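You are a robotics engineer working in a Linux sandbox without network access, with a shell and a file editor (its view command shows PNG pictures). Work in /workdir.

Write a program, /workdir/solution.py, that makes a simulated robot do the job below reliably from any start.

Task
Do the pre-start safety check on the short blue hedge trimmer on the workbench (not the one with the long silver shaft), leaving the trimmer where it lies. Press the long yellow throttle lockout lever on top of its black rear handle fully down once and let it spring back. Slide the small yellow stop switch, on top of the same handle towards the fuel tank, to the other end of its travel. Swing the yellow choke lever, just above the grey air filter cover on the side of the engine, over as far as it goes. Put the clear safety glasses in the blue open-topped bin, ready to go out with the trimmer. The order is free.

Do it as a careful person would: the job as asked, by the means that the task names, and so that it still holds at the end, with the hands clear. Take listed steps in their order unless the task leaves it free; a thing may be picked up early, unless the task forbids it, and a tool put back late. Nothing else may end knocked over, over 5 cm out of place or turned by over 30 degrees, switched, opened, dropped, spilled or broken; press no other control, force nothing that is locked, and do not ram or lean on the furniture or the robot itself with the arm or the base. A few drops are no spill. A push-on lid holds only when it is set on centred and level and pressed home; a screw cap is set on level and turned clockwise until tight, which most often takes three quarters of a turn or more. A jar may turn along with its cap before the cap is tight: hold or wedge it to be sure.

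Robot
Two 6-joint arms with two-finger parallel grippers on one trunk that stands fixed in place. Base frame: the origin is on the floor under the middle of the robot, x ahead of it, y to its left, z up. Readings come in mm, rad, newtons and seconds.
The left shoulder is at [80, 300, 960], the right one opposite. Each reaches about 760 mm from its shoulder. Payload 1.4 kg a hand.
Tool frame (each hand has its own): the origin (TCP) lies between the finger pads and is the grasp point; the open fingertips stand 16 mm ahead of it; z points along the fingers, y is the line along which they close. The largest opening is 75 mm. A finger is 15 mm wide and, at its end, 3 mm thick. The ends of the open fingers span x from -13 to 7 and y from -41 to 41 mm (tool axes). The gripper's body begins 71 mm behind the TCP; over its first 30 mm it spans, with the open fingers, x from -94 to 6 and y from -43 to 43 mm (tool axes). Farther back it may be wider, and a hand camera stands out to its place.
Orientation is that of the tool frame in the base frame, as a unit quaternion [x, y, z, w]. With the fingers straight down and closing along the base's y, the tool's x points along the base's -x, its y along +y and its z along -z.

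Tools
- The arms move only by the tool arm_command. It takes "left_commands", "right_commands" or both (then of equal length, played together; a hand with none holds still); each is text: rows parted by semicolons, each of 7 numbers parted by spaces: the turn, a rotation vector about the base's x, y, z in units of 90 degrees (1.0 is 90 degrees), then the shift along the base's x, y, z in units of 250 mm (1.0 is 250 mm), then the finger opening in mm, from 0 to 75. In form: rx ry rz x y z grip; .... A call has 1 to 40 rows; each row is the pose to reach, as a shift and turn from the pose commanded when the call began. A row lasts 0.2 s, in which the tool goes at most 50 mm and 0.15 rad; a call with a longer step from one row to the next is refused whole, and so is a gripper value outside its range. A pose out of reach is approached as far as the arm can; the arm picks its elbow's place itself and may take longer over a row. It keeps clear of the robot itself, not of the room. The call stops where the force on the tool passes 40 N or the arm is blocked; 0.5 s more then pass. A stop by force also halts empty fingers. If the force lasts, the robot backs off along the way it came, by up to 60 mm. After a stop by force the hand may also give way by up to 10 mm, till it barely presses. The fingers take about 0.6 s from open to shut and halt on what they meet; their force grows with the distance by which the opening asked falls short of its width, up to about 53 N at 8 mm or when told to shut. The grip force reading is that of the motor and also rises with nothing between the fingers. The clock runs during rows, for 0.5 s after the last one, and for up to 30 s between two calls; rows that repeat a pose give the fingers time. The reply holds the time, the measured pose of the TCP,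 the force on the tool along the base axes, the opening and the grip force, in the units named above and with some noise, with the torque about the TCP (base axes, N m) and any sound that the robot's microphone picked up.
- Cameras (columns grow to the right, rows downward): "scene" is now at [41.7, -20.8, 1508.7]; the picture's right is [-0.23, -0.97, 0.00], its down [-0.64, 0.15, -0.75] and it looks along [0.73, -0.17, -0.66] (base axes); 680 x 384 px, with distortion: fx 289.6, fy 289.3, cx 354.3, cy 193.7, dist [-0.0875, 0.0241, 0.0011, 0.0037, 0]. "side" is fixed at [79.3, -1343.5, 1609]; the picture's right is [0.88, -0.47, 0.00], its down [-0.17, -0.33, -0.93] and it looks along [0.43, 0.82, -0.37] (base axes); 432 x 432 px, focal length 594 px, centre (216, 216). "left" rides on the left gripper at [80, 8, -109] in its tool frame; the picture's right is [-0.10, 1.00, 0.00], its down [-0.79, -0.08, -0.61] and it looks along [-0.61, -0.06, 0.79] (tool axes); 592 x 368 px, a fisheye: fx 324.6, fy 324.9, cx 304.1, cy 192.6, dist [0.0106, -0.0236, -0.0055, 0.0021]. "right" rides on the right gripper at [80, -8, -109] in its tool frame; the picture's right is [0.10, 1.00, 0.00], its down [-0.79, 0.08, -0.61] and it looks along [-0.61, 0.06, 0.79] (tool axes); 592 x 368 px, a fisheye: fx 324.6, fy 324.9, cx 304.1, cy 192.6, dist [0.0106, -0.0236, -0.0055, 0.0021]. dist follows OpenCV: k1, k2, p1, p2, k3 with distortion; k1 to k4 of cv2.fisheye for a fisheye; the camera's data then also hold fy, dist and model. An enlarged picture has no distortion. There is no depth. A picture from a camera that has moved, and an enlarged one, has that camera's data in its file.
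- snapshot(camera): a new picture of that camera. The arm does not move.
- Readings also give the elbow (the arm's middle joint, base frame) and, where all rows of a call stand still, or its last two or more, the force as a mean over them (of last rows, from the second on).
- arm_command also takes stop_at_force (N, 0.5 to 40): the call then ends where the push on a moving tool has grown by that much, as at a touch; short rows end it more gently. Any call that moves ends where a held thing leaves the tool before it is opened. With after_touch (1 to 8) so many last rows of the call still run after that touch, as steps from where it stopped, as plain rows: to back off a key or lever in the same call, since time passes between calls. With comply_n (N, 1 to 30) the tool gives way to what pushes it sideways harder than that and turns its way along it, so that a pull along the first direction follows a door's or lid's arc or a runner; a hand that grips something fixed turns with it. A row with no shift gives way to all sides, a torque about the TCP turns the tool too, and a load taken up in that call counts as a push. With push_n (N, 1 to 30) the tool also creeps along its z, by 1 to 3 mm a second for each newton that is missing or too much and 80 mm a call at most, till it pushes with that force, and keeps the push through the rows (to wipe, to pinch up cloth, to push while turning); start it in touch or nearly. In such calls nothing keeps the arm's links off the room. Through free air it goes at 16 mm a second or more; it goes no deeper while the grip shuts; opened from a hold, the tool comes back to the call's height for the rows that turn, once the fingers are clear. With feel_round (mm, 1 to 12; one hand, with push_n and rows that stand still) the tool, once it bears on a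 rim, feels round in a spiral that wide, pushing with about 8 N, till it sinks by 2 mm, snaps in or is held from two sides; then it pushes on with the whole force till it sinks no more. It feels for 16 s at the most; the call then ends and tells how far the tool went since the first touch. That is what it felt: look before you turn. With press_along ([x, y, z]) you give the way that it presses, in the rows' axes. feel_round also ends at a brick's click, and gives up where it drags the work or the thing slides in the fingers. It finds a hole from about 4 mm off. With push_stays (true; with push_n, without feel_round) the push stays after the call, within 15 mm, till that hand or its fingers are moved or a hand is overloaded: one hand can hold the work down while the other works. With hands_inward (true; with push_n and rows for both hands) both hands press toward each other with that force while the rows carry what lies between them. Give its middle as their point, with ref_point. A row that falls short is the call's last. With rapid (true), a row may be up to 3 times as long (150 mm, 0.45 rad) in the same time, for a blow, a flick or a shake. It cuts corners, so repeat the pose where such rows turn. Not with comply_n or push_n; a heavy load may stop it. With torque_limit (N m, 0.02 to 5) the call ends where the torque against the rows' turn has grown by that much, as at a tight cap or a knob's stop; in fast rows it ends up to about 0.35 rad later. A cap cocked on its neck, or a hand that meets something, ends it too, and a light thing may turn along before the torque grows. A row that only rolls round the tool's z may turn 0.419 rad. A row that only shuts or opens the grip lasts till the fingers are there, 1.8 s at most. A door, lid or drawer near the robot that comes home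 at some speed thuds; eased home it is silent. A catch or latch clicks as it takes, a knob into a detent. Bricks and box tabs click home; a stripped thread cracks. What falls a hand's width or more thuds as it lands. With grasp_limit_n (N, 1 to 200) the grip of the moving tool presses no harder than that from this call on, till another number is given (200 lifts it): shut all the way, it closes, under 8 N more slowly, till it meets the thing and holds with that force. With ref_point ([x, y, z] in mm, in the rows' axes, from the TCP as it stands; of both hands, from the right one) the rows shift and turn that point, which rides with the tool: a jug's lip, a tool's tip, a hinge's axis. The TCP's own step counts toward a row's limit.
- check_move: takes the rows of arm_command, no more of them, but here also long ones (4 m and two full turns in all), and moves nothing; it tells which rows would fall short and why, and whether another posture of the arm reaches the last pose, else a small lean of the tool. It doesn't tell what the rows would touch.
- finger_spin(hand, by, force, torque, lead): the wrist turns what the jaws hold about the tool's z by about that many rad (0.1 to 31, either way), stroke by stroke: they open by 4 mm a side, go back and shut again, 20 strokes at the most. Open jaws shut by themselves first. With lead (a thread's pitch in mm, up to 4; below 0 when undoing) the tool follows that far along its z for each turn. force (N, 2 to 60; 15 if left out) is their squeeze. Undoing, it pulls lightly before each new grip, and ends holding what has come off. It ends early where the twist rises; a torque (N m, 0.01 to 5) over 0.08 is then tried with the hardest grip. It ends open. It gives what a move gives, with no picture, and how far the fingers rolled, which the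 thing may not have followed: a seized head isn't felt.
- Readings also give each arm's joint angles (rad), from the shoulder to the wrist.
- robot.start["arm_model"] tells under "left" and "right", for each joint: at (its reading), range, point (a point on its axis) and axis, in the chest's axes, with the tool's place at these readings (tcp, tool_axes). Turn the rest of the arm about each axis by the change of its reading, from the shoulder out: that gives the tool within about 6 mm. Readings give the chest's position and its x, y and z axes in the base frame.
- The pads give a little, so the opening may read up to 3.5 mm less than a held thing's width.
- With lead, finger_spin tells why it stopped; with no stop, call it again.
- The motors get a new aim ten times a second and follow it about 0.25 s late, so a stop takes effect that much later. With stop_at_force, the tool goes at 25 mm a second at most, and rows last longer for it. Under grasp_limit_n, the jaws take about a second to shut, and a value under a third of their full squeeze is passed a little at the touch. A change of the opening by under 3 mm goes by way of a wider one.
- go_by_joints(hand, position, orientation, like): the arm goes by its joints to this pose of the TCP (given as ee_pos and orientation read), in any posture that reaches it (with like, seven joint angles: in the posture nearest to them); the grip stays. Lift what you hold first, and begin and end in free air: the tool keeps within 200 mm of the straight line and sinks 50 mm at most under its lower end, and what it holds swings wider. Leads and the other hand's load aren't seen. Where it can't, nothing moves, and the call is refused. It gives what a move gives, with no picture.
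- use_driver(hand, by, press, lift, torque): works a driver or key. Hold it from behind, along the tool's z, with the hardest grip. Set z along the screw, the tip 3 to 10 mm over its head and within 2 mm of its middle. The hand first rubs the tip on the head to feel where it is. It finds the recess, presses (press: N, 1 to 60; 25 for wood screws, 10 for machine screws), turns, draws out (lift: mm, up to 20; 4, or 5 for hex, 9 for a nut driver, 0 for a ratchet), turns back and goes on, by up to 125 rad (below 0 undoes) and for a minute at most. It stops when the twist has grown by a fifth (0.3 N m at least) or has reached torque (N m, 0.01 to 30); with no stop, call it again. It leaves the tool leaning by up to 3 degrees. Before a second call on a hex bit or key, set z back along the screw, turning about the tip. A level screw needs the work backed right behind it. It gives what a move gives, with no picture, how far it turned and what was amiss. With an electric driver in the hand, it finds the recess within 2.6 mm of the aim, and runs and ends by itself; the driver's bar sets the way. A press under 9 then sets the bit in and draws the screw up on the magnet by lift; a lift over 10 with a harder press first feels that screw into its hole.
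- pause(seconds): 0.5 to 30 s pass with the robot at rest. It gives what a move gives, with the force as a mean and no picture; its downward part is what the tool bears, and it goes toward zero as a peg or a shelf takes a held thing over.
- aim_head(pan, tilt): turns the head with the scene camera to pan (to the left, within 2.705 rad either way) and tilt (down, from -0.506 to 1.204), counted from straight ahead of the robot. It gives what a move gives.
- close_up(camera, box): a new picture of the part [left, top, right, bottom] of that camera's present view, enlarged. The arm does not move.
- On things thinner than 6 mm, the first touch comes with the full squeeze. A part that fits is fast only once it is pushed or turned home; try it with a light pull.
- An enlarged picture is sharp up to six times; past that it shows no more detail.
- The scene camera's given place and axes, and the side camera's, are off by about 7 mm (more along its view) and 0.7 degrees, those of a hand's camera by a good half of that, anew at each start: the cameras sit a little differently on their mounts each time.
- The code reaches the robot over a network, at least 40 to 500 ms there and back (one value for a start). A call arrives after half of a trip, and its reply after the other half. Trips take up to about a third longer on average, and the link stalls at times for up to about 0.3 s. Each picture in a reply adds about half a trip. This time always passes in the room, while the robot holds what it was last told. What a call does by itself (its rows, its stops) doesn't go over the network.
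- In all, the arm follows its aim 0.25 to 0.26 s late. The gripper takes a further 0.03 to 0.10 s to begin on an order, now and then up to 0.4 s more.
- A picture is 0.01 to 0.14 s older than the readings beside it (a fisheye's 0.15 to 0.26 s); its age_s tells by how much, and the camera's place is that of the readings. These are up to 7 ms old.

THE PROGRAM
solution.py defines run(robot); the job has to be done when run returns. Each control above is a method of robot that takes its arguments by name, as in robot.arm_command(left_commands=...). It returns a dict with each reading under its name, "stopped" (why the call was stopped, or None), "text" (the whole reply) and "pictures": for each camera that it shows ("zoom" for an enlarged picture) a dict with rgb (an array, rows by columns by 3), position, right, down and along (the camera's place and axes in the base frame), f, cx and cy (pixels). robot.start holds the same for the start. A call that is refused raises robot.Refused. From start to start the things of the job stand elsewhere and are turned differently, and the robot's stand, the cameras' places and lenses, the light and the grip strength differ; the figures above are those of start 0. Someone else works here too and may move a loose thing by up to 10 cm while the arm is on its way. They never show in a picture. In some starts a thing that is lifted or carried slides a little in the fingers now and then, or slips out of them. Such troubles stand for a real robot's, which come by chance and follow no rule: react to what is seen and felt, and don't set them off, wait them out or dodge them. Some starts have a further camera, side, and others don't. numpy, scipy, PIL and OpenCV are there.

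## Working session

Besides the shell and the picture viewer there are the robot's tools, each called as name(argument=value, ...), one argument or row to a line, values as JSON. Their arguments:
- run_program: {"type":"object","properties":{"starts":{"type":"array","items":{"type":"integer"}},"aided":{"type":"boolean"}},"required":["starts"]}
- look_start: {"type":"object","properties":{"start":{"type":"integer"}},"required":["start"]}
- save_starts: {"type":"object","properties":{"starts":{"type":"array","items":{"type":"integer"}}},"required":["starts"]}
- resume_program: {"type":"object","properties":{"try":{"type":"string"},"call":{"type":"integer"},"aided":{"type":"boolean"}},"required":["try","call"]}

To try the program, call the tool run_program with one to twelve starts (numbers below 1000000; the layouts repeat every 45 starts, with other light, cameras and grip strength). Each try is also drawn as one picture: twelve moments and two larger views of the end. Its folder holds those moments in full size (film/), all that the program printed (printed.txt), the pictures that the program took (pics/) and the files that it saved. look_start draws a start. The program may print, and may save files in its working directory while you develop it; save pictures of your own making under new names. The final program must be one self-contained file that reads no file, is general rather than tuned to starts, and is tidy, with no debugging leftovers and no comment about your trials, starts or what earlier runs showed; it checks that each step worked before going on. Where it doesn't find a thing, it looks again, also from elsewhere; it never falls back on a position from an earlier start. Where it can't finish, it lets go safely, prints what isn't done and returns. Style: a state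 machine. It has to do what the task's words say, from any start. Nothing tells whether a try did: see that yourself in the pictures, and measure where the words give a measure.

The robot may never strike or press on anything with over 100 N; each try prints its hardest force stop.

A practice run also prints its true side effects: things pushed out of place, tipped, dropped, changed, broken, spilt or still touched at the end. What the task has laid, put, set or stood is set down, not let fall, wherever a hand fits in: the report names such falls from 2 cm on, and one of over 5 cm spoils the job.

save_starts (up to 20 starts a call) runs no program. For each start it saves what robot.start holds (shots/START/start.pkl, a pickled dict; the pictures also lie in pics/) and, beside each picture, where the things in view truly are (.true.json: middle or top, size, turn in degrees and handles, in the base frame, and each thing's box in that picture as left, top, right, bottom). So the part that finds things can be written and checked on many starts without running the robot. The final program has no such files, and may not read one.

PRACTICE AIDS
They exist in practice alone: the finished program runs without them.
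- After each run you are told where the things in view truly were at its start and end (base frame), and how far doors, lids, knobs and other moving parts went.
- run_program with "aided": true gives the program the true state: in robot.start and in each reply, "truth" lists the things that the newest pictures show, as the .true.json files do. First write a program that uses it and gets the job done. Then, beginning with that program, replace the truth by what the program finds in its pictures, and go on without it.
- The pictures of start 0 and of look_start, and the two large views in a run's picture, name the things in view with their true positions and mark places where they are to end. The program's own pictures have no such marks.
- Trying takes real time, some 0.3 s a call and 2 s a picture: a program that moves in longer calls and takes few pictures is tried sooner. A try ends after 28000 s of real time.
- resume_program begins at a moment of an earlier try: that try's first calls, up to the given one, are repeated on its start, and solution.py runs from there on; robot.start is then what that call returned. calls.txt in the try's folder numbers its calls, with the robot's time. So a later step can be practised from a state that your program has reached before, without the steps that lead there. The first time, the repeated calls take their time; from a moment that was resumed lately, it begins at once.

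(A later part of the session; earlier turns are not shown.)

```bash
cd /workdir; sed -n 1,520p solution.py
```

```text
import collections
import functools
import itertools

import cv2
import numpy as np
from scipy.interpolate import CubicSpline
from scipy.spatial.transform import Rotation

UP = np.array([0.0, 0.0, 1.0])
BENCH_Z = 920.0


class Trouble(Exception):
    """A step could not be carried out."""


# ---------------------------------------------------------------- geometry

def vec(*values):
    return np.array(values, float)


def norm(v):
    return np.linalg.norm(v, axis=-1)


def unit(v):
    return v / np.maximum(norm(v), 1e-9)[..., None]


def rotation(rotvec):
    return cv2.Rodrigues(np.asarray(rotvec, float))[0]


def rotvec_of(matrix):
    return Rotation.from_matrix(matrix).as_rotvec()


def turn(axis, degrees):
    """The matrix of a turn about an axis; a stack of them for an array of angles."""
    cross = np.cross(np.eye(3), np.eye(3)["xyz".index(axis)])
    angle = np.radians(degrees)[..., None, None]
    return np.eye(3) + np.sin(angle) * cross + (1 - np.cos(angle)) * (cross @ cross)


def apply(matrices, vectors):
    return np.einsum("...ij,...j->...i", matrices, vectors)


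def orthonormal(matrix):
    u, _, vt = np.linalg.svd(np.asarray(matrix, float))
    return u @ vt


def bearing(v):
    return np.degrees(np.arctan2(v[..., 1], v[..., 0]))


def elevation(v):
    return np.degrees(np.arctan2(v[..., 2], norm(v[..., :2])))


def tool_axes(heading, dip, roll=0.0):
    """Fingers pointing along `heading`, `dip` below level; at roll 0 the camera hangs below."""
    return turn("z", heading) @ turn("y", 90 + dip) @ turn("z", roll)


class Pose:
    """A rigid placement, or a stack of them; calling it takes points from its frame to the outer one."""

    def __init__(self, axes, origin):
        self.R = np.asarray(axes, float)
        self.p = np.asarray(origin, float)

    def __call__(self, points):
        points = np.asarray(points, float)
        return points @ self.R.swapaxes(-1, -2) + (self.p if points.ndim == 1 else self.p[..., None, :])

    def __matmul__(self, other):
        return Pose(self.R @ other.R, apply(self.R, other.p) + self.p)

    def __getitem__(self, index):
        return Pose(self.R[index], self.p[index])

    def local(self, points):
        return self.inverse()(points)

    def inverse(self):
        back = self.R.swapaxes(-1, -2)
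        return Pose(back, -apply(back, self.p))

    def shifted(self, shift):
        return Pose(self.R, self.p + shift)

    def backed(self, distance):
        return self.shifted(-distance * self.R[..., 2])

    def turned(self, matrix, about):
        return Pose(matrix @ self.R, about + matrix @ (self.p - about))

    @property
    def yaw(self):
        return bearing(self.R[:, 0])


def box_corners(centre, half, tilt=0.0):
    signs = np.array(list(itertools.product((-1, 1), repeat=3)))
    return signs * half @ turn("x", tilt).T + centre


def box_distance(points, boxes):
    """Signed distance from each point to the nearest of the boxes [x0, x1, y0, y1, z0, z1]."""
    nearest, coordinates = np.inf, np.moveaxis(points, -1, 0)
    for box in boxes:
        out = [np.maximum(low - c, c - high) for c, (low, high) in zip(coordinates, box.reshape(3, 2))]
        apart = np.sqrt(sum(np.maximum(o, 0) ** 2 for o in out))
        nearest = np.minimum(nearest, apart + np.minimum(np.maximum.reduce(out), 0))
    return nearest


def behind_boxes(eye, points, boxes):
    """Which of the points the boxes hide from the eye."""
    ray = (points - eye)[..., None, :] + 1e-9
    a, b = ((boxes[:, end::2] - eye[..., None, :]) / ray for end in (0, 1))
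    enter, leave = np.minimum(a, b).max(-1), np.maximum(a, b).min(-1)
    return ((enter < leave) & (enter > 0) & (enter < 1)).any(-1)


# ---------------------------------------------------------------- pictures

class View:
    """A picture together with the camera that took it."""

    def __init__(self, picture):
        self.rgb = np.asarray(picture["rgb"], np.float32)
        self.size = np.array(self.rgb.shape[1::-1])
        self.eye = np.array(picture["position"], float)
        self.axes = orthonormal([picture["right"], picture["down"], picture["along"]])
        self.focal = vec(picture["f"], picture.get("fy", picture["f"]))
        self.centre = vec(picture["cx"], picture["cy"])
        self.fisheye = picture.get("model") == "fisheye"
        self.dist = np.array(picture.get("dist", np.zeros(5)), float)
        self.blind = np.zeros(self.rgb.shape[:2], np.uint8)

    def yellow_edges(self):
        return edge_rating((self.rgb[..., :2].min(-1) - self.rgb[..., 2]) / 12, yellowness(self.rgb))

    def blue_edges(self):
        return edge_rating((self.rgb[..., 2] - self.rgb[..., 0]) / 12, blueness(self.rgb))

    def bin_edges(self):
        return edge_rating((self.rgb[..., 2] - self.rgb[..., 0]) / 12, 2 * coolness(self.rgb))

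    def white_edges(self):
        level = 5 * np.log(self.rgb.min(-1) + 10)
        return edge_rating(level, level / 2)

    def project(self, points):
        x, y, z = np.moveaxis((np.asarray(points, float) - self.eye) @ self.axes.T, -1, 0)
        if self.fisheye:
            r = np.hypot(x, y) + 1e-9
            angle = np.arctan2(r, z)
            scale = angle * np.polyval([*self.dist[3::-1], 1], np.minimum(angle, 1.3) ** 2) / r
            u, v = x * scale, y * scale
        else:
            k1, k2, p1, p2, k3 = self.dist
            x, y = (np.clip(c / np.maximum(z, 1e-3), -3, 3) for c in (x, y))
            r2 = x * x + y * y
            radial = np.polyval([k3, k2, k1, 1], np.minimum(r2, 3))
            u = x * radial + 2 * p1 * x * y + p2 * (r2 + 2 * x * x)
            v = y * radial + p1 * (r2 + 2 * y * y) + 2 * p2 * x * y
        return np.stack([u, v], -1) * self.focal + self.centre

    def rays(self, pixels):
        flat = ((np.asarray(pixels, float) - self.centre) / self.focal).reshape(-1, 1, 2)
        undistort = cv2.fisheye.undistortPoints if self.fisheye else cv2.undistortPoints
        flat = undistort(flat, np.eye(3), self.dist).reshape(-1, 2)
        return unit(np.c_[flat, np.ones(len(flat))] @ self.axes)

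    def on_level(self, pixels, z):
        """Where the rays through the pixels meet the level plane at height z."""
        rays = self.rays(pixels)
        return self.eye + rays * ((z - self.eye[2]) / np.minimum(rays[:, 2], -1e-3))[:, None]

    def facing(self, point):
        """The camera's axes, turned to look at the point."""
        along = unit(point - self.eye)
        right = unit(np.cross(self.axes[1], along))
        return np.array([right, np.cross(along, right), along])

    def pixels_per_mm(self, points):
        offset = np.asarray(points, float) - self.eye
        return self.focal[0] / (norm(offset) if self.fisheye else np.abs(offset @ self.axes[2]))

    def box_round(self, point, width):
        """A part of the picture, about `width` mm wide, round the point."""
        half = self.size * min(0.49, width * self.pixels_per_mm(point) / self.size[0] / 2)
        middle = np.clip(self.project(point), half, self.size - half)
        return np.r_[middle - half, middle + half].astype(int).tolist()

    def silhouette(self, corners, radius):
        """A mask of the convex body that has these corners and is rounded by the radius."""
        mask, hull = np.zeros_like(self.blind), cv2.convexHull((16 * self.project(corners)).astype(np.int32))
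        cv2.fillConvexPoly(mask, hull, 1, shift=4)
        return cv2.polylines(mask, [hull], True, 1, max(1, int(2 * radius * self.pixels_per_mm(corners[0]))), shift=4)

    def shows(self, pixels, margin=2):
        inside = ((pixels >= margin) & (pixels <= self.size - 1 - margin)).all(-1)
        return inside & (sample(self.blind, pixels, cv2.INTER_NEAREST) == 0)


def sample(image, pixels, how=cv2.INTER_LINEAR):
    """The image's values at an array of pixel positions; zero outside it."""
    shape, count = pixels.shape[:-1], pixels[..., 0].size
    grid = np.zeros(((count // 1000 + 1) * 1000, 2), np.float32)
    grid[:count] = pixels.reshape(-1, 2)
    values = cv2.remap(image, grid.reshape(-1, 1000, 2), None, how)
    return values.reshape(-1, *image.shape[2:])[:count].reshape(shape + image.shape[2:])


def ramp(values, low, high):
    return np.clip((values - low) / (high - low), 0, 1).astype(np.float32)


def blur(image, sigma):
    return cv2.GaussianBlur(image, (0, 0), sigma)


def yellowness(rgb):
    r, g, b = np.moveaxis(rgb, -1, 0)
    return ramp((np.minimum(r, g) - b) / (g + 12), 0.42, 0.6) * ramp(g / (r + 5), 0.5, 0.6)


def blueness(rgb):
    r, _, b = np.moveaxis(rgb, -1, 0)
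    return ramp((b - r) / (b + 15), 0.12, 0.3)


def coolness(rgb):
    """One for blue and zero for wood; a blue wall that mirrors the wood lies between."""
    r, _, b = np.moveaxis(rgb, -1, 0)
    return (blueness(rgb) + ramp((b - r) / (b + 15), -0.45, -0.1)) / 2


def darkness(rgb):
    value = rgb.max(-1)
    return ramp(value / np.percentile(value, 80), 0.4, 0.22)


def peak_of(scores):
    """The (column, row) of the highest score, to a fraction of a cell, or None at the border."""
    row, col = np.unravel_index(scores.argmax(), scores.shape)
    if not (0 < row < scores.shape[0] - 1 and 0 < col < scores.shape[1] - 1):
        return None
    lines = scores[row, col - 1:col + 2], scores[row - 1:row + 2, col]
    return vec(col, row) + [0.5 * (a - c) / min(a - 2 * b + c, -1e-9) for a, b, c in lines]


# ---------------------------------------------------------------- fitting models to pictures
#
# A "mark" is (image, points): the image is high where those points of a thing should show.
# A "cue" is a row [x, y, z, nu, nv, place, weight]: this point of the thing was seen at that
# place along the picture's direction (nu, nv).

def grid_of(*axes):
    return np.stack(np.meshgrid(*axes, indexing="ij"), -1).reshape(-1, len(axes))


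def span(reach, step):
    return np.arange(-(reach // step), reach // step + 0.5) * step


def best_match(view, marks, pose, shifts, yaws=(0,)):
    """Tries the pose with every shift and yaw; returns the best one and its score (up to 1)."""
    best, top = pose, -np.inf
    for yaw in yaws:
        turned = Pose(turn("z", yaw) @ pose.R, pose.p)
        scores = 0
        for image, points in marks:
            pixels = view.project(turned(points) + shifts[:, None])
            scores += np.where(view.shows(pixels), sample(image, pixels), 0.2).mean(1) / len(marks)
        if scores.max() > top:
            best, top = turned.shifted(shifts[scores.argmax()]), scores.max()
    return best, top


def search_bench(view, marks, pose, shifts, yaws, step):
    """As best_match, then closing in on the best placement from a grid `step` mm wide."""
    pose, score = best_match(view, marks, pose, shifts, yaws)
    for size in (step / 2, step / 5):
        shifts = grid_of(span(3 * size, size), span(3 * size, size), [0])
        pose, score = best_match(view, marks, pose, shifts, span(3, 1) * size / step * 5)
    return pose, score


def outline(view, pose, corners, spacing=2.5):
    """Points on the silhouette of a convex part, with their outward directions in the picture."""
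    pixels = view.project(pose(corners))
    hull = cv2.convexHull(pixels.astype(np.float32), returnPoints=False).ravel()
    starts, ends = corners[hull], corners[np.roll(hull, -1)]
    lengths = norm(pixels[np.roll(hull, -1)] - pixels[hull]) / view.pixels_per_mm(pose(starts))
    along = np.arange(spacing / 2, lengths.sum(), spacing)
    side = np.searchsorted(np.cumsum(lengths), along)
    share = 1 - (np.cumsum(lengths)[side] - along) / lengths[side]
    points = starts[side] + (ends - starts)[side] * share[:, None]
    return points, across(view, pose, points, unit(ends - starts)[side])


def across(view, pose, points, tangents):
    step = unit(view.project(pose(points + tangents)) - view.project(pose(points)))
    return step[:, ::-1] * [1, -1]


def line_cues(view, pose, points, normals, respond, reach, swell=0.0, weight=0.5):
    """Looks along each normal for the peak of `respond`, which rates profiles of the picture."""
    if not len(points):
        return np.zeros((0, 7))
    scale = view.pixels_per_mm(pose(points))
    centres = view.project(pose(points)) + normals * (swell * scale)[:, None]
    pitch = max(0.5, np.median(scale) / 4)
    steps = span(reach * np.median(scale) + 7 * pitch, pitch)
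    pixels = centres[:, None] + steps[:, None] * normals[:, None]
    rating = respond(pixels) * view.shows(pixels)
    rating = (rating * np.exp(-0.4 * (steps / steps[-1]) ** 2))[:, 5:-5]
    peak = rating[:, 1:-1].argmax(1)
    before, at, after = (rating[np.arange(len(peak)), peak + i] for i in range(3))
    found = (at > 1) & (at >= np.maximum(before, after))
    offset = steps[6 + peak] + pitch * 0.5 * (before - after) / np.minimum(before - 2 * at + after, -1e-6)
    place = (view.project(pose(points)) * normals).sum(1) + offset
    return np.c_[points, normals, place, np.full(len(place), weight)][found]


def edge_rating(strength, presence):
    """Rates the steps on a profile where a colour ends."""
    def respond(pixels):
        level, there = sample(strength, pixels), sample(presence, pixels)
        drop = np.roll(level, 2, 1) - np.roll(level, -2, 1)
        return drop * (np.roll(there, 5, 1) - np.roll(there, -5, 1) > 0.4)
    return respond


def disc_cues(view, pose, discs, reach):
    """Finds bright or dark discs [x, y, z, radius, sign] that face along the thing's -x."""
    shade, cues = np.log(view.rgb[..., 1] + 10), []
    for *centre, radius, sign in discs:
        if not view.shows(view.project(pose(centre)), 8) or unit(centre - pose.local(view.eye))[0] < 0.55:
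            continue
        inner, outer = span(1.7 * radius, 1 / 3), span(1.7 * radius + reach + 0.7, 1 / 3)
        patch = grid_of([0], outer, outer).reshape(len(outer), len(outer), 3)
        patch = sample(shade, np.clip(view.project(pose(centre + patch)), 0, view.size - 1))
        disc = sign * np.clip(2 * (radius - np.hypot(inner, inner[:, None])), -1, 1)
        scores = cv2.matchTemplate(patch, disc.astype(np.float32), cv2.TM_CCOEFF_NORMED)
        peak = peak_of(scores)
        if peak is not None and scores.max() > 0.68:
            dz, dy = (peak - (len(scores) - 1) / 2) / 3
            u, v = view.project(pose(centre + vec(0, dy, dz)))
            cues += [[*centre, 1, 0, u, 2.5], [*centre, 0, 1, v, 2.5]]
    return np.reshape(cues, (-1, 7))


def share_seen(view, pose, points, agreeing, least=30):
    return len(agreeing) / max(least, view.shows(view.project(pose(points))).sum())


def misfit(view, pose, cues):
    """How far each cue lies from the model, in mm."""
    points = pose(cues[:, :3])
    return ((view.project(points) * cues[:, 3:5]).sum(1) - cues[:, 5]) / view.pixels_per_mm(points)


def refine(view, pose, find_cues, reaches, pivot, slack):
    """Fits the pose to the picture, letting it go by about `slack` (mm, degrees) about the pivot.

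    Returns the pose and the cues that agree with it."""
    spread = np.repeat([slack[0], np.radians(slack[1])], 3)

    def moved(change):
        return pose.turned(rotation(change[3:] * spread[3:]), pivot).shifted(change[:3] * spread[:3])

    change = np.zeros(6)
    for reach in reaches:
        cues = find_cues(view, moved(change), reach)
        if len(cues) < 6:
            return pose, cues[:0]
        for width in reach * vec(1, 0.5, 0.3, 0.25, 0.25):
            errors = misfit(view, moved(change), cues)
            slope = np.stack([misfit(view, moved(change + 0.01 * e), cues) - errors for e in np.eye(6)], 1) * 100
            weights = (cues[:, 6] / max(0.5, reach / 4)) ** 2 / (1 + (errors / width) ** 2) ** 2
            change -= np.linalg.solve(slope.T * weights @ slope + np.eye(6), slope.T * weights @ errors + change)
    return moved(change), cues[np.abs(misfit(view, moved(change), cues)) < reaches[-1] / 2]


# ---------------------------------------------------------------- the trimmer
#
# Its frame: origin on the bench under the fuel cap, y towards the rear handle, x away from the
# air filter's side.

SCREWS = vec([-14.2, 211.3, 80.4, 3.8, 1], [-14.5, 191.4, 20.2, 3.8, 1], [-14.8, 91.0, 17.3, 2.6, 1],
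             [-18.0, 31.8, 23.7, 4.6, 1], [-18.0, 3.3, 23.5, 4.6, 1], [-17.8, 48.0, 84.2, 2.6, 1],
             [-14.7, 103.4, 129.0, 2.4, 1], [-15.0, 86.0, 131.4, 3.6, 1], [-55.3, -163.8, 166.0, 3, -1],
             [-49.0, -172.6, 126.5, 3, -1], [-49.5, -173.1, 57.5, 3, -1], [-55.6, -53.6, 145.7, 3, -1])
HANDLE_TOP = vec([62, 145], [85, 141.5], [100, 138], [118, 134], [150, 125.5], [170, 117])
SWITCH_TRAVEL = 11 * unit(vec(0, -0.99, 0.15))
CHOKE_PIVOT, CHOKE_TRAVEL = vec(-58, -117, 145.3), 45.0
ENGINE = vec(-55, 55, -186, -30, 30, 181)
TRIMMER_BOXES = vec(ENGINE, [-45, 45, -135, -35, 0, 200], [-62, 15, -62, 8, 190, 212],
                    [-100, -55, -166, -84, 0, 140], [-112, -100, -135, -113, 90, 118],
                    [-48, 48, -40, 48, 0, 130], [-24, 24, -24, 24, 0, 152], [-16, 16, 45, 70, 0, 145],
                    [-16, 16, 70, 170, 0, 120], [-16, 16, 170, 225, 0, 115],
                    [-112, 114, -255, -205, 0, 120], [-112, 114, -272, -226, 120, 211],
                    [-70, 70, -310, -170, 0, 160])


def prism(profile, half_width):
    return vec(*[[x, y, z] for y, z in profile for x in (-half_width, half_width)])


def column(plan, low, high):
    return vec(*[[x, y, z] for x, y in plan for z in (low, high)])


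def handle_top(y):
    return np.interp(y, *HANDLE_TOP.T)


COVER = column([(side * x, y) for side in (-1, 1) for x, y in
                [(33.5, -30.2), (53.8, -50.4), (53.8, -173.8), (42.4, -184.5)]], 160.2, 178.8)
PARTS = {    # the corners of each part's core and the radius by which it is rounded
    "cap": (column([turn("z", a)[:2, 0] * 22.6 for a in range(0, 360, 10)], 131.5, 150.5), 0.8),
    "knob": (box_corners([-105.2, -124.0, 103.7], [3.3, 1.2, 11], -30), 2.5),
    "trigger": (prism([(114.1, 93.4), (112.1, 84.5), (108.9, 76.5), (87.2, 96.7)], 4.3), 1.5),
    "lever": (prism([(117.3, 133), (140.3, 133.4), (151.6, 131.4), (160.2, 128.4), (163, 125.5),
                     (164.7, 116.2)], 3.5), 2.0),
    "switch": (box_corners([0, 79.9, 145], [4.4, 3.0, 2.2], -8.6), 1.3),
    "choke": (box_corners([-62.3, -130.7, 145.3], [10.7, 13.5, 3.6]), 1.3),
}


def part_corners(name, state):
    """The corners of a part in the trimmer's frame after this share of its travel."""
    corners = PARTS[name][0]
    if name == "choke":
        swung = (corners - CHOKE_PIVOT) @ turn("z", CHOKE_TRAVEL * state) + CHOKE_PIVOT
        return np.minimum(swung, [-56.5, np.inf, np.inf])    # the rest lies inside the engine
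    return corners + SWITCH_TRAVEL * state


def part_cues(view, pose, name, state, reach):
    radius = PARTS[name][1]
    points, normals = outline(view, pose, part_corners(name, state))
    heights = points[:, 2]
    clear = {"trigger": heights < 92, "choke": heights > 145, "knob": heights > 0,
             "cap": ~behind_boxes(pose.local(view.eye), points - [0, 3, 0], ENGINE[None])
             }.get(name, heights + radius > handle_top(points[:, 1]) + 2)
    return line_cues(view, pose, points[clear], normals[clear], view.yellow_edges, reach, radius)


def cover_cues(view, pose, reach):
    """The two ends and the near lower edge of the engine's blue cover."""
    points, normals = outline(view, pose, COVER, 3)
    ends = (points[:, 2] > 161) & (points[:, 2] < 177)
    lower = grid_of([-53.8], np.arange(-170, -52, 6), [160.2])
    points = np.vstack([points[ends], lower])
    normals = np.vstack([normals[ends], across(view, pose, lower, vec(0, 1, 0))])
    return line_cues(view, pose, points, normals, view.blue_edges, reach, 1.5)


def trimmer_cues(states):
    """The cues of the fixed parts and of the controls whose states are given."""
    def find(view, pose, reach):
        parts = {"cap": 0, "knob": 0, "trigger": 0, "lever": 0, **states}
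        return np.vstack([disc_cues(view, pose, SCREWS, reach), cover_cues(view, pose, reach)]
                         + [part_cues(view, pose, name, state, reach) for name, state in parts.items()])
    return find


def trimmer_marks(view, softness):
    yellow = vec([-22, 0, 141], [-18, 12, 141], [-18, -10, 141], [-108, -120, 111], [-108, -124, 104],
                 [-108, -128, 97], [-73, -123, 147], [-73, -136, 147], [-5, 140, 132], [-5, 153, 129],
                 [-5, 76, 146], [-5, 104, 88])
    black = vec([-14, 72, 120], [-14, 95, 116], [-14, 125, 120], [-14, 150, 104], [-14, 175, 97],
                [-14, 203, 62], [-14, 191, 38], [-14, 150, 20], [-14, 110, 20], [-14, 60, 24], [-14, 58, 90])
    blue = grid_of([-55], np.linspace(-140, -55, 6), [164, 175])
    return [(blur(yellowness(view.rgb), softness), yellow), (blur(darkness(view.rgb), softness), black),
            (blur(blueness(view.rgb), softness), blue)]


# ---------------------------------------------------------------- the glasses
#
# Their frame: origin on the bench under the middle of the folded glasses, x along them, y towards
# the temples.

def curve(count, *knots):
    """Points along a smooth curve through the knots, each followed by its tangent."""
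    spline, along = CubicSpline(np.linspace(0, 1, len(knots)), knots), np.linspace(0.02, 0.98, count)
    return np.c_[spline(along), unit(spline(along, 1))]


def mirrored(*knots):
    return np.vstack([vec(*knots[:0:-1]) * [-1, 1, 1], knots])


def lens_foot(x):
    return np.interp(np.abs(x), [0, 15, 35, 55, 68], [20, 2, 0, 6, 20])


BROW = curve(27, *mirrored([0, -18.9, 41.8], [26.6, -16.1, 41.9], [49, -5.4, 42], [68, 11.9, 42.1]))
NOSE = curve(7, *mirrored([0, -16.4, 26.1], [5.4, -16.2, 23.1], [10, -15.9, 13.3], [12.1, -15.5, 7]))
TEMPLES = np.vstack([curve(8, [-66, 28.7, 34.1], [-22, 30.6, 33.4]), curve(7, [62, 21.9, 33.9], [22, 23.2, 33.1])])
TEMPLE_ENDS = np.vstack([curve(12, [-19, 30.7, 33], [2, 30.8, 29.5], [24, 31.3, 20], [41, 32.2, 6.1]),
                         curve(12, [19, 23.2, 33], [-2, 24.5, 29.5], [-24, 25.7, 20.3], [-41, 25.8, 6.8])])
WHITE_PARTS = np.vstack([BROW, NOSE, TEMPLES])
GLASSES_LINES = np.vstack([WHITE_PARTS, TEMPLE_ENDS])[:, :3]
LENS_FOOT = np.c_[BROW[::2, :2], lens_foot(BROW[::2, 0])]
HINGES = vec([-72, -67.3, 7, 19.5, 23, 41], [67.3, 72, 7, 19.5, 23, 41])
```

```bash
cd /workdir; sed -n 520,1130p solution.py
```

```text
HINGES = vec([-72, -67.3, 7, 19.5, 23, 41], [67.3, 72, 7, 19.5, 23, 41])
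BEHIND_LENS = np.vstack([TEMPLES[:, :3], TEMPLE_ENDS[:, :3], grid_of([-70, 70], [13, 19], [24, 32, 39]),
                         [[68, 22, 34], [-70, 28, 34]]])
GLASSES = np.vstack([BROW[::2, :3], LENS_FOOT, BEHIND_LENS[::2]])
GLASSES_MIDDLE = vec(0, 3, 25)
RESTS = (0, 90, -90, 180)    # turns about their length: upright, on the lens, on the temples, upside down


def resting(rest, place):
    """The pose in which the glasses lie on the bench that way, with their middle over the place."""
    axes = turn("x", rest)
    return Pose(axes, [*(place - axes @ GLASSES_MIDDLE)[:2], BENCH_Z - (GLASSES @ axes[2]).min()])


def ridges(view, scale):
    """How much each pixel looks like a thin white line and like a thin black one."""
    disc = cv2.getStructuringElement(cv2.MORPH_ELLIPSE, (2 * int(5 * scale + 1) + 1,) * 2)
    white = cv2.morphologyEx(np.log(view.rgb.min(-1) + 10), cv2.MORPH_TOPHAT, disc)
    black = cv2.morphologyEx(np.log(view.rgb.max(-1) + 10), cv2.MORPH_BLACKHAT, disc)
    return 8 * blur(white, scale), 3 * blur(black, 1.3 * scale)


def glasses_marks(images, softness):
    white, black = (blur(cv2.dilate(ramp(image, 1, 3.5), np.ones((int(2 * softness) | 1,) * 2)), softness / 2)
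                    for image in images)
    white, black = (image - blur(image, 5 * softness) for image in (white, black))
    return [(white, BROW[1::3, :3]), (white, TEMPLES[::2, :3]), (black, TEMPLE_ENDS[1::2, :3])]


def glasses_features(view, pose):
    """The white lines, black lines and hinge outlines that should show: points, and directions across them."""
    features = [(parts[:, :3], across(view, pose, parts[:, :3], parts[:, 3:])) for parts in (WHITE_PARTS, TEMPLE_ENDS)]
    for hinge in HINGES:
        corners = grid_of(*hinge.reshape(3, 2))
        if view.pixels_per_mm(pose(corners[0])) > 1.8:
            features.append(outline(view, pose, corners, 3))
    eye = pose.local(view.eye)
    showing = [~behind_boxes(eye, points + 7 * unit(eye - points), HINGES) for points, _ in features]
    return [(points[shown], normals[shown]) for (points, normals), shown in zip(features, showing)]


def fit_glasses(view, images, pose, pivot, slack):
    """As refine, for the glasses; returns the pose and the share of their features that is seen."""
    ratings = [functools.partial(sample, image) for image in images] + [view.white_edges] * 2

    def cues(view, pose, reach):
        return np.vstack([line_cues(view, pose, *feature, rating, reach, weight=1)
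                          for feature, rating in zip(glasses_features(view, pose), ratings)])

    pose, agreeing = refine(view, pose, cues, (7, 4, 2.5, 2), pivot, slack)
    return pose, share_seen(view, pose, np.vstack([points for points, _ in glasses_features(view, pose)]), agreeing, 45)


# ---------------------------------------------------------------- the bin
#
# Its frame: origin on the bench under its middle, y away from its low end.

def bin_edges(x, front, back, top, low, corner):
    """Points along the bin's outer edges: place, tangent and the radius of the rounding there."""
    a, b, c = x - corner, front + corner, back - corner
    edges = [([-a, back, z], [a, back, z], 0) for z in (0, top)] + [([-a, front, z], [a, front, z], 0) for z in (0, low)]
    for side in (-1, 1):
        edges += [([side * x, b, z], [side * x, c, z], 0) for z in (0, top)]
        edges += [([side * a, y, 0], [side * a, y, top], corner) for y in (b, c)]
    return vec(*[[*point, *unit(np.subtract(end, start)), radius] for start, end, radius in edges
                 for point in np.linspace(start, end, 12)[1:-1]])


BIN_EDGES = bin_edges(73.6, -117, 117, 123.8, 64.5, 6)
BIN_FLOOR = 3.0
BIN_WALLS = vec([-74, -70, -117, 117, 0, 124], [70, 74, -117, 117, 0, 124], [-74, 74, 113, 117, 0, 124],
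                [-74, 74, -117, -113, 0, 65], [-74, -63, -117, -113, 0, 124], [63, 74, -117, -113, 0, 124],
                [-74, 74, 106, 117, 98, 118])
BIN_BOXES = np.vstack([BIN_WALLS, [-74, 74, -117, 117, 0, BIN_FLOOR]])
BIN_BLOCK = vec([-75, 75, -118, 118, 0, 125])
BIN_LABEL = vec([-53, 53, -119, -117, 29, 54])
BIN_MIDDLE = vec(0, 0, 62)
BIN_INSIDE = grid_of(span(50, 25), span(90, 30), [25])


def bin_overlap(view, middle, radius):
    """A function that rates poses of the bin by how well it would cover the blue seen round `middle`."""
    points = grid_of(span(radius, 10), span(radius, 10), [0]) @ view.facing(middle)
    points = middle + points[(norm(points) < radius) & view.shows(view.project(middle + points))]
    blue, cool = (sample(image(view.rgb), view.project(points)) for image in (blueness, coolness))

    def rate(pose):
        eye, ends = pose.local(view.eye), pose.local(view.eye + 4 * (points - view.eye))
        covered = behind_boxes(eye, ends, BIN_BOXES) & ~(behind_boxes(eye, ends, BIN_LABEL) & (eye[1] < BIN_LABEL[0, 2]))
        return blue[covered].sum() / (blue.sum() + (1 - cool[covered]).sum() + 1)
    return rate


def bin_outline(view, pose):
    """The points of the bin's edges that show against the room, and their outward directions there."""
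    eye, (points, tangents, radii) = pose.local(view.eye), np.split(BIN_EDGES, [3, 6], 1)
    aside = unit(np.cross(tangents, points - eye))
    left, right = (behind_boxes(eye, eye + 4 * (points + side * aside * (radii + 6) - eye), BIN_BOXES)
                   for side in (-1, 1))
    outward = aside * np.where(left, 1, -1)[:, None]
    return (points + outward * radii)[left != right], outward[left != right]


def bin_cues(view, pose, reach):
    points, outward = bin_outline(view, pose)
    normals = unit(view.project(pose(points + outward)) - view.project(pose(points)))
    return line_cues(view, pose, points, normals, view.bin_edges, reach, weight=1)


# ---------------------------------------------------------------- arms
#
# A posture is six joint angles in degrees: swing, shoulder, elbow, wrist pitch, wrist yaw, roll.

LIMITS = vec([-145, 145], [-60, 115], [24, 172], [-85, 85], [-85, 85], [-115, 115])
SHOULDER, UPPER_ARM, FOREARM, WRIST_LINK = vec(20, 0, 0), vec(0, 0, 264), vec(-60, 0, 245), vec(0, 0, 74)
WRIST = vec(-44, 0, -166.3)    # where the last two joints meet, in the tool frame
TIP = vec(6, 0, 16)            # the lower corner of the shut fingertips, in the tool frame
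PAD = vec(-5, 0, -6)           # between the middles of the pads
HAND_CAMERA = vec(80, 0, -109)
PLAY = vec(0.13, 0.4, 0.32, 0.32, 0.24, 0.2)    # how far each joint trails its aim through friction
FOLDED, TUCKED, RAISED = (-17, 83, 79, 0, 0), (-38, 142, 0, 0, 0), (-17, 83, -5, 0, 0)


def at_tip(axes, tip):
    return Pose(axes, tip - axes @ TIP)


def hand_spheres(gap):
    """The hand as spheres [x, y, z, radius] in the tool frame."""
    finger = [(13, [1], 3), (0, [3, -9], 3), (-15, [1, -12, -24], 5),
              (-35, [-4, -25, -45], 10), (-58, [-8, -35, -60, -80], 15)]
    spheres = [[x, side * (gap / 2 + half), z, half]
               for z, xs, half in finger for x in xs for side in (-1, 1)]
    spheres += [[x, y, -86, 20] for x in (-78, -44, -10) for y in (-32, 0, 32)]
    spheres += [[-44, 0, z, 36] for z in (-120, -145, -166)]
    spheres += [[80, 0, -112, 26], [45, 0, -118, 14], [15, 0, -118, 14]]
    return np.array(spheres, float)


def outside_fingers(points, gap):
    """How far points in the tool frame lie outside the wedge that two fingers and their gap make up."""
    x, y, back = points[..., 0], np.abs(points[..., 1]), TIP[2] - points[..., 2]
    edge = np.interp(back, [0, 16, 31, 51, 74], [-5, -13, -29, -55, -95])
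    return np.max([-back, x - 7, (edge - x) / 1.25, y - gap / 2 - 2.5 - back / 4], 0)


def between(a, b, share):
    return Pose(rotation(rotvec_of(b.R @ a.R.T) * share) @ a.R, a.p + (b.p - a.p) * share)


def rows_needed(a, b, step, twist=0.115):
    return max(norm(b.p - a.p) / step, norm(rotvec_of(b.R @ a.R.T)) / min(twist, step / 150))


def rows_through(start, goals, *limits):
    """Poses on the straight way through the goals, no farther apart than the limits allow."""
    poses = []
    for a, b in zip([start, *goals], goals):
        count = max(1, int(np.ceil(rows_needed(a, b, *limits))))
        poses += [between(a, b, (i + 1) / count) for i in range(count)]
    return poses


class Arm:
    """One arm with its gripper and camera; poses are given as the readings give them."""

    def __init__(self, robot, side):
        self.robot, self.side = robot, side
        outward = 1 if side == "left" else -1
        self.base = robot.start["chest position"] + vec(60, 300 * outward, 0)
        self.rests = [(70 * outward, *FOLDED), (-30 * outward, *TUCKED), (105 * outward, *FOLDED)]
        self.camera_shift = self.view = None
        self.lead = np.zeros(6)
        self.read(robot.start)
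        self.grip = float(np.clip(self.gap, 0, 75))
        self.aim, self.trail = self.pose, []    # the pose as commanded, and earlier ones to go back by
        self.first_view = self.pose, View(robot.start["pictures"][side])
        mask_hand(self.first_view[1], self.pose, 20)

    def forward(self, q):
        """The tool's pose in this posture, and the places of the elbow and the two wrist joints."""
        q = np.moveaxis(q, -1, 0)
        plane = turn("z", q[0])
        pitches = plane @ turn("y", np.cumsum(q[1:4], 0))
        links = [axes @ link for axes, link in zip(pitches, (UPPER_ARM, FOREARM, WRIST_LINK))]
        joints = self.base + plane @ SHOULDER + np.cumsum(links, 0)
        axes = pitches[-1] @ turn("x", q[4]) @ turn("z", q[5])
        return Pose(axes, joints[-1] - axes @ WRIST), joints

    def posture_at(self, pose):
        """The posture that puts the tool there, whatever the joints' limits; NaN if much too far."""
        wrist = pose(WRIST) - self.base
        back = turn("z", -bearing(wrist))
        axes = back @ pose.R
        pitch = (bearing(axes[..., ::-2, 2]) + 60) % 360 - 60
        yaw, roll = -np.degrees(np.arcsin(np.clip(axes[..., 1, 2], -1, 1))), bearing(axes[..., 1, 1::-1])
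        end = apply(back, wrist) - SHOULDER - turn("y", pitch) @ WRIST_LINK
        a, b, c = norm(UPPER_ARM), norm(FOREARM), norm(end)
        cosine = (c * c - a * a - b * b) / (2 * a * b)
        bend = np.arccos(np.where(cosine < 1.1, np.clip(cosine, -1, 1), np.nan))
        shoulder = bearing(end[..., ::-2]) - np.degrees(np.arctan2(b * np.sin(bend), a + b * np.cos(bend)))
        elbow = np.degrees(bend) - bearing(FOREARM[::-2])
        return np.stack([bearing(wrist), shoulder, elbow, pitch - shoulder - elbow, yaw, roll], -1)

    def ease(self, pose):
        """How many degrees the tightest joint has to spare there; below zero if out of reach."""
        q = self.posture_at(pose)
        return np.nan_to_num(np.minimum(q - LIMITS[:, 0], LIMITS[:, 1] - q).min(-1), nan=-90)

    def raised(self, pose, height):
        """The pose after the shoulder alone has lifted the fingertips by about `height` mm."""
        angle = np.degrees(height / norm((pose(TIP) - self.base)[..., :2]))
        return self.forward(self.posture_at(pose) - angle[..., None] * np.eye(6)[1])[0]

    def pointing_at(self, point):
        """The pose that brings the fingertips nearest to the point by the wrist alone."""
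        q, wrist = self.posture_at(self.pose), np.eye(6)[3:5]
        slope = np.stack([self.forward(q + e)[0](TIP) - self.pose(TIP) for e in wrist], 1)
        return self.forward(q + np.linalg.lstsq(slope, point - self.pose(TIP), rcond=None)[0] @ wrist)[0]

    def spheres(self, pose, gap):
        """The hand and forearm as centres in the base frame and radii."""
        hand = hand_spheres(gap)
        elbow, end, wrist = self.forward(self.posture_at(pose))[1]
        forearm = np.stack([*np.linspace(wrist, end, 3), *np.linspace(end, elbow, 6)[1:]], -2)
        return np.concatenate([pose(hand[:, :3]), forearm], -2), np.r_[hand[:, 3], np.full(8, 38)]

    def can_see(self, points):
        """Which points in the tool frame the hand's camera shows, past the nearly shut fingers."""
        pose, view = self.first_view
        return view.shows(view.project(pose(points)))

    def read(self, reply):
        own = {key[len(self.side) + 1:]: value for key, value in reply.items()
               if key.startswith(self.side + "_")}
        self.pose = Pose(Rotation.from_quat(own["orientation"]).as_matrix(), own["ee_pos"])
        self.force = np.array(own["wrist_force"], float)  #DEV
        self.gap = own["finger_gap"]

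    def lead_on(self, poses):
        """The poses with each joint led a little in the way that it turns, to make up for friction, and drawn
        in where the arm would be all but stretched."""
        aims, first, q = [], self.lead, self.posture_at(self.pose)
        for pose in poses:
            q, before = self.posture_at(pose), q
            q = q + max(0, 29 - q[2]) * vec(0, -0.49, 1, -0.51, 0, 0)
            if np.isfinite(q - before).all():
                play = PLAY + vec(0, 0.6, 0, 0, 0, 0) * max(0, np.sin(np.radians(q[1])))
                self.lead = np.clip(self.lead + 3 * (q - before), -play, play)
                pose = self.forward(q + self.lead - first)[0]
            aims.append(pose)
        return aims

    def play(self, poses, grip=None, **options):
        """Runs the poses as rows."""
        self.grip = self.grip if grip is None else grip
        origin, poses = self.pose, rows_through(self.pose, self.lead_on(poses), 49, 0.145)
        for first in range(0, len(poses), 40):
            part = poses[first:first + 40]
            rows = [np.r_[rotvec_of(pose.R @ origin.R.T) / (np.pi / 2), (pose.p - origin.p) / 250,
                          self.grip] for pose in part]
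            text = "; ".join(" ".join(f"{value:.5f}" for value in row) for row in rows)
            reply = self.robot.arm_command(**{self.side + "_commands": text}, **options)
            self.read(reply)
            self.reply = reply  #DEV
            if "out of reach" in reply["text"] or reply["stopped"]: note("  !!", reply["stopped"], [l for l in reply["text"].split("\n") if "out of reach" in l])  #DEV
            if "sound" in reply["text"].lower(): note("  ~~", [l for l in reply["text"].split("\n") if "sound" in l.lower()])  #DEV
            c = getattr(self, "cmd", origin); self.cmd = self.pose if reply["stopped"] else Pose(part[-1].R @ origin.R.T @ c.R, c.p + part[-1].p - origin.p)  #DEV
            with open("cmd.txt", "a") as f: print(self.side, *self.cmd.p, *rotvec_of(self.cmd.R), *self.pose.p, *rotvec_of(self.pose.R), *self.lead, *self.base, *reply[self.side + "_joint angles"], bool(reply["stopped"]), file=f)  #DEV
            if reply["stopped"]:
                self.aim = self.pose
                raise Trouble(f"the {self.side} arm was stopped: {reply['stopped']}")
            self.aim = Pose(part[-1].R @ origin.R.T @ self.aim.R, self.aim.p + part[-1].p - origin.p)
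            origin = part[-1]

    def move(self, *goals, step=35, hold=0, **options):
< truncated lines 277-335 >
... -15], [7, 0, -50], [7, 30, -50],
                 [-75, 0, -50], [-75, 30, -50])
    parts = [(finger + [0, gap / 2, 0]) * [1, side, 1] for side in (-1, 1)]
    parts.append(box_corners([-44, 0, -80], [50, 24 + gap / 2, 10]))
    for corners in parts:
        hull = cv2.convexHull(view.project(tool(corners)).round().astype(np.int32))
        cv2.fillConvexPoly(view.blind, hull, 1)
        cv2.polylines(view.blind, [hull], True, 1, 8)


def camera_shift(view, tool, gap):
    """How far the hand's camera sits off its given place, judged by the two open fingertips."""
    shade, rows, sides = np.log(view.rgb[..., 1] + 10), [], []
    size = int(9 * view.pixels_per_mm(tool.p))
    for side in (-1, 1):
        underside = (vec([6, 0, 16], [6, 2, 16], [7, 10, -20], [7, 0, -20]) + [0, gap / 2, 0]) * [1, side, 1]
        corners = view.project(tool(underside))
        apex = corners[:2].mean(0)
        pattern = np.full((2 * size + 1, 2 * size + 1), 255, np.uint8)
        cv2.fillConvexPoly(pattern, (16 * (corners - apex + size)).astype(np.int32), 0, cv2.LINE_AA, 4)
        around = span(2.2 * size, 1)
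        patch = cv2.getRectSubPix(shade, (len(around), len(around)), apex.tolist())
        scores = cv2.matchTemplate(patch, pattern.astype(np.float32), cv2.TM_CCOEFF_NORMED)
        peak = peak_of(scores)
        if peak is None or scores.max() < 0.6:
            return None
        ray = view.rays(apex + peak - (len(scores) - 1) / 2)[0] @ tool.R
        rows.append(np.eye(3) - np.outer(ray, ray))
        sides.append(rows[-1] @ (underside[:2].mean(0) - tool.local(view.eye)))
    return np.linalg.lstsq(np.vstack(rows), np.concatenate(sides), rcond=None)[0]


class Head:
    def __init__(self, robot):
        self.robot = robot
        self.view = View(robot.start["pictures"]["scene"])

    def face(self, point):
        """Turns to the point and returns the whole view."""
        direction = unit(point - self.view.eye)
        self.robot.aim_head(pan=float(np.radians(bearing(direction))), tilt=min(1.2, float(np.arcsin(-direction[2]))))
        self.view = View(self.robot.snapshot(camera="scene")["pictures"]["scene"])
        return self.view

    def zoom(self, point, width):
        """An enlarged picture, about `width` mm wide, round the point."""
        if not self.view.shows(self.view.project(point), self.view.size[1] / 4):
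            self.face(point)
        reply = self.robot.close_up(camera="scene", box=self.view.box_round(point, width))
        LAST["truth"] = reply.get("truth", [])  #DEV
        return View(reply["pictures"]["zoom"])


# ---------------------------------------------------------------- finding and following things
#
# `search` finds a thing anew in a picture and has its camera check it closely; `track` follows it in
# a picture from a hand. Both tell whether they recognised it.

def grounded(view, pose, points):
    """The pose moved along the line of sight till the lowest of its points is on the bench."""
    ray = pose(points.mean(0)) - view.eye
    return pose.shifted(ray * (BENCH_Z - pose(points)[:, 2].min()) / ray[2])


class Trimmer:
    name, boxes = "trimmer", TRIMMER_BOXES

    def __init__(self):
        self.pose = None
        self.states = {"switch": 0.0, "choke": 0.0}

    @staticmethod
    def guess(view):
        places = grid_of(span(1000, 12), span(1000, 12), [BENCH_Z])
        places = places[(norm(places[:, :2]) < 1000) & (places[:, 0] > 200) & view.shows(view.project(places))]
        return search_bench(view, trimmer_marks(view, 2), Pose(np.eye(3), np.zeros(3)), places, span(60, 10), 12)[0]

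    def search(self, view, camera):
        before, self.pose = self.pose, self.guess(view)
        close = camera.zoom(self.pose([0, 0, 100]), 600)
        if not self.track(close, vec(0, 0, 100), 16, unsure=("switch", "choke")):
            self.pose = before
            return False
        self.states.update({name: self.state_of(close, name) for name in ("switch", "choke")})
        self.pose = grounded(close, self.pose, np.zeros((1, 3)))
        return True

    def track(self, view, target, reach=0, unsure=()):
        cues = trimmer_cues({name: state for name, state in self.states.items() if name not in unsure})
        pivot = self.pose(target)
        fits = [refine(view, self.pose, cues, reaches, pivot, slack)
                for reaches, slack in (((3, 2, 2), (2, 0.7)), ((7, 4, 2, 2), (4, 1.5)))]
        if reach:
            marks = trimmer_marks(view, 3 * view.pixels_per_mm(pivot))
            for depth in span(reach, 15):
                shifts = grid_of(span(reach, 4), span(reach, 4), [depth]) @ view.axes
                guess = best_match(view, marks, self.pose, shifts)[0]
                fits.append(refine(view, guess, cues, (8, 5, 3, 2), pivot, (15, 4 if reach > 20 else 1.5)))
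        pose, agreeing = max(fits, key=lambda fit: fit[1][:, 6].sum())
        found = agreeing[:, 6].sum() > max(20, 0.55 * cues(view, pose, 4)[:, 6].sum())
        log(self, view, pose, f"{agreeing[:, 6].sum():.0f}/{cues(view, pose, 4)[:, 6].sum():.0f}", found, target=target, reach=reach, unsure=unsure)  #DEV
        if found:
            self.pose = pose
        return found

    def hides(self, eye, points):
        """The share of the points that lie behind or inside the trimmer, seen from there."""
        return behind_boxes(self.pose.local(eye), self.pose.local(points), TRIMMER_BOXES).mean()

    def state_of(self, view, name):
        """The share of its travel at which the control covers the yellow in the picture best."""
        covered = functools.partial(self.covered, view, yellowness(view.rgb) - 0.2, name)
        note(f"   {name} {max(np.linspace(0, 1.2, 49), key=covered):.2f}", " ".join(f"{covered(s):.0f}" for s in np.linspace(0, 1.2, 7)))  #DEV
        return max(np.linspace(0, 1, 41), key=covered)

    def lever_is_up(self, view):
        note("  lever area", round(self.covered(view, yellowness(view.rgb), "lever", 0)))  #DEV
        return self.covered(view, yellowness(view.rgb), "lever", 0) > 65

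    def covered(self, view, image, name, state):
        """The sum of the image over the part's silhouette, in square mm."""
        corners = self.pose(part_corners(name, state))
        mask = view.silhouette(corners, PARTS[name][1]) * (1 - view.blind)
        return (mask * image).sum() / view.pixels_per_mm(corners[0]) ** 2


class Bin:
    name, boxes = "bin", BIN_BOXES

    def __init__(self):
        self.pose = None

    @staticmethod
    def fit(view, pose, reach, yaws):
        """Tries the bin round the pose and fits the likeliest placements. Returns the best one, how
        well it covers the blue and the share of its outline that is seen."""
        rate = bin_overlap(view, pose(BIN_MIDDLE), 190 + reach)
        guesses = [pose.turned(turn("z", yaw), pose.p).shifted(shift) for yaw in yaws
                   for shift in grid_of(span(reach, 20), span(reach, 20), [0])]
        fits = []
        for guess in [pose, *sorted(guesses, key=rate)[-5:]]:
            for reaches, slack in (((25, 14, 7), (15, 3)), ((10, 5, 3), (8, 1.5))):
                guess, agreeing = refine(view, guess, bin_cues, reaches, guess(BIN_MIDDLE), slack)
            fits.append((guess, rate(guess), share_seen(view, guess, bin_outline(view, guess)[0], agreeing)))
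        return max(fits, key=lambda fit: fit[1] + 0.2 * fit[2] - 0.1 * np.tanh(norm(fit[0].p - pose.p) / 50))

    def search(self, view, camera):
        """Takes a close look at each large blue patch within reach."""
        _, _, stats, middles = cv2.connectedComponentsWithStats((blueness(view.rgb) > 0.5).astype(np.uint8))
        for area, middle in sorted(zip(stats[1:, cv2.CC_STAT_AREA], middles[1:]), key=lambda patch: -patch[0]):
            place = view.on_level(middle, BENCH_Z + BIN_MIDDLE[2])[0]
            if area > 9000 * view.pixels_per_mm(place) ** 2 and norm(place[:2]) < 1200:
                close = camera.zoom(place, 560)
                pose, overlap, share = self.fit(close, Pose(np.eye(3), place - BIN_MIDDLE), 60, range(0, 360, 12))
                log(self, close, pose, f"{overlap:.2f}/{share:.2f}", overlap > 0.7 and share > 0.55)  #DEV
                if overlap > 0.7 and share > 0.55:
                    self.pose = grounded(close, pose, np.zeros((1, 3)))
                    return True
        return False

    @staticmethod
    def steadied(view, pose, before):
        """A fit to a few edges can drift: the pose nearest to the earlier one that matches the same edges."""
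        cues = bin_cues(view, pose, 3)
        cues = cues[np.abs(misfit(view, pose, cues)) < 1.5]
        near, agreeing = refine(view, before, lambda *_: cues, (40, 15, 6), before(BIN_MIDDLE), (8, 1.5))
        return near if len(agreeing) > 0.8 * len(cues) else pose

    def track(self, view, reach):
        pose, overlap, share = self.fit(view, self.pose, reach, span(reach / 4, 12))
        if reach <= 20:
            pose = self.steadied(view, pose, self.pose)
        found = overlap > 0.7 and share > (0.6 if reach > 20 else 0.45)
        log(self, view, pose, f"{overlap:.2f}/{share:.2f}", found, reach=reach)  #DEV
        if found:
            self.pose = pose
        return found

    def holds(self, point):
        return box_distance(self.pose.local(point), BIN_BLOCK) < 0

    def floor_seen(self, *eyes):
        """How much of the space just over the floor can be seen from these places."""
        return 1 - behind_boxes(self.pose.local(eyes)[:, None], BIN_INSIDE, BIN_WALLS).all(0).mean()

    def shows_glasses(self, view):
        """Whether thin white lines show against the blue of the floor."""
        pixels, scale = grid_of(*map(np.arange, view.size)), view.pixels_per_mm(self.pose.p)
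        eye, rays = self.pose.local(view.eye), view.rays(pixels) @ self.pose.R
        ends = eye + rays * (eye[2] - 30) / np.maximum(-rays[:, 2:], 1e-3)
        inside = (np.abs(ends[:, :2]) < [66, 108]).all(1) & view.shows(pixels)
        inside[inside] = ~behind_boxes(eye, ends[inside], BIN_WALLS + [-3, 3, -3, 3, 0, 3])
        white = (ridges(view, scale)[0] > 3) & (blueness(view.rgb) < 0.3)
        note("  pale", round(white.T.ravel()[inside].sum() / scale ** 2), round(self.floor_seen(view.eye), 2))  #DEV
        return white.T.ravel()[inside].sum() > 60 * scale ** 2


class Glasses:
    name, boxes = "glasses", vec([-73, 73, -21, 34, 0, 44])

    def __init__(self, trimmer):
        self.trimmer = trimmer
        self.forget()

    def forget(self):
        self.pose, self.likeness = None, 0.52

    @staticmethod
    def fit(view, guesses, shifts, yaws, slack):
        """Searches round each guess and fits the likeliest; returns the best pose and the share that agrees."""
        scale = np.median([view.pixels_per_mm(guess(GLASSES_MIDDLE)) for guess in guesses])
        images = ridges(view, scale)
        soft, sharp, fits = glasses_marks(images, 4 * scale), glasses_marks(images, 1.5 * scale), []
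        matches = [best_match(view, soft, guess, shifts, yaws) for guess in guesses]
        for pose, _ in sorted(matches, key=lambda match: -match[1])[:8]:
            nudges = grid_of(span(7, 1.4), span(7, 1.4), [0]) @ view.facing(pose.p)
            pose = best_match(view, sharp, pose, nudges, span(6, 2))[0]
            fits.append(fit_glasses(view, images, pose, pose(GLASSES_MIDDLE), slack))
        return max(fits, key=lambda fit: fit[1])

    def search(self, view, camera):
        places = grid_of(span(1100, 90), span(1100, 90), [BENCH_Z])
        places = places[(view.pixels_per_mm(places) > 0.6) & view.shows(view.project(places + GLASSES_MIDDLE), -30)]
        for rest in RESTS if len(places) else ():
            pose, share = self.fit(view, [resting(rest, place) for place in places],
                                   grid_of(span(45, 6), span(45, 6), [0]), range(0, 360, 8), (8, 2))
            log(self, view, pose, f"{share:.2f} rest {rest}", share > 0.45)  #DEV
            if share > 0.45 and self.confirm(camera, pose(GLASSES_MIDDLE)):
                return True
        return False

    def confirm(self, camera, place):
        """Takes a close look at the place, for the glasses lying in any way, and keeps the best match so far."""
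        view = camera.zoom(place, 300)
        pose, share = self.fit(view, [resting(rest, place).turned(turn("z", yaw), place) for rest in RESTS
                                      for yaw in range(0, 360, 30)],
                               grid_of(span(36, 4), span(36, 4), [0]), span(12, 6), (8, 3))
        log(self, view, pose, f"{share:.2f} up {pose.R[2].round(2)} hid {self.trimmer.hides(view.eye, pose(GLASSES)):.1f}", share > 0.63)  #DEV
        if self.trimmer.hides(view.eye, pose(GLASSES)) > 0.6:
            return False
        if share > self.likeness:
            self.pose, self.likeness = grounded(view, pose, GLASSES), share
        return share > 0.63

    def track(self, view, target, reach=0):
        """Fits them where they are expected, searches within the reach, and tries starts all round if that is poor."""
        images, axes = ridges(view, view.pixels_per_mm(self.pose.p)), view.facing(self.pose(GLASSES_MIDDLE))
        fits = [fit_glasses(view, images, self.pose, self.pose(target), (4, 2))]
        if reach:
            fits.append(self.fit(view, [self.pose.shifted(depth * axes[2]) for depth in span(reach, 10)],
                                 grid_of(span(reach, 3), span(reach, 3), [0]) @ axes, span(8, 4), (10, 4)))
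        if max(share for _, share in fits) < 0.75:
            fits += [fit_glasses(view, images, self.pose.shifted(shift), self.pose(target), (4, 1.5))
                     for shift in grid_of(span(14, 7), span(14, 7), [0]) @ axes]
        pose, share = max(fits, key=lambda fit: fit[1])
        log(self, view, pose, f"{share:.2f}", share > 0.55, target=target, reach=reach)  #DEV
        if share > 0.55:
            self.pose = pose
        return share > 0.55

    def track_held(self, view, tool):
        """Follows the glasses in the fingers; the farther they seem to have slid or swung, the plainer it must be."""
        def trust(fit):
            return fit[1] - np.interp(norm(fit[0](GLASSES) - self.pose(GLASSES)).max(), [8, 25], [0, 0.25])

        swung = [self.pose.turned(rotation(np.radians(angle) * tool.R[:, 1]), tool.p) for angle in span(70, 7)]
        slid = grid_of(span(18, 3), span(3, 3), span(18, 3)) @ tool.R.T
        near = fit_glasses(view, ridges(view, view.pixels_per_mm(self.pose.p)), self.pose, tool.p, (4, 2))
        best = max(near, self.fit(view, swung, slid, (0,), (8, 6)), key=trust)
        log(self, view, best[0], f"held {best[1]:.2f}/{trust(best):.2f}", trust(best) > 0.52)  #DEV
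        if trust(best) > 0.52:
            self.pose = best[0]


# ---------------------------------------------------------------- planning the glasses' way
#
# A "room" is a list of (pose, boxes) to keep clear of. A "load" is the glasses' pose in the tool frame.
```

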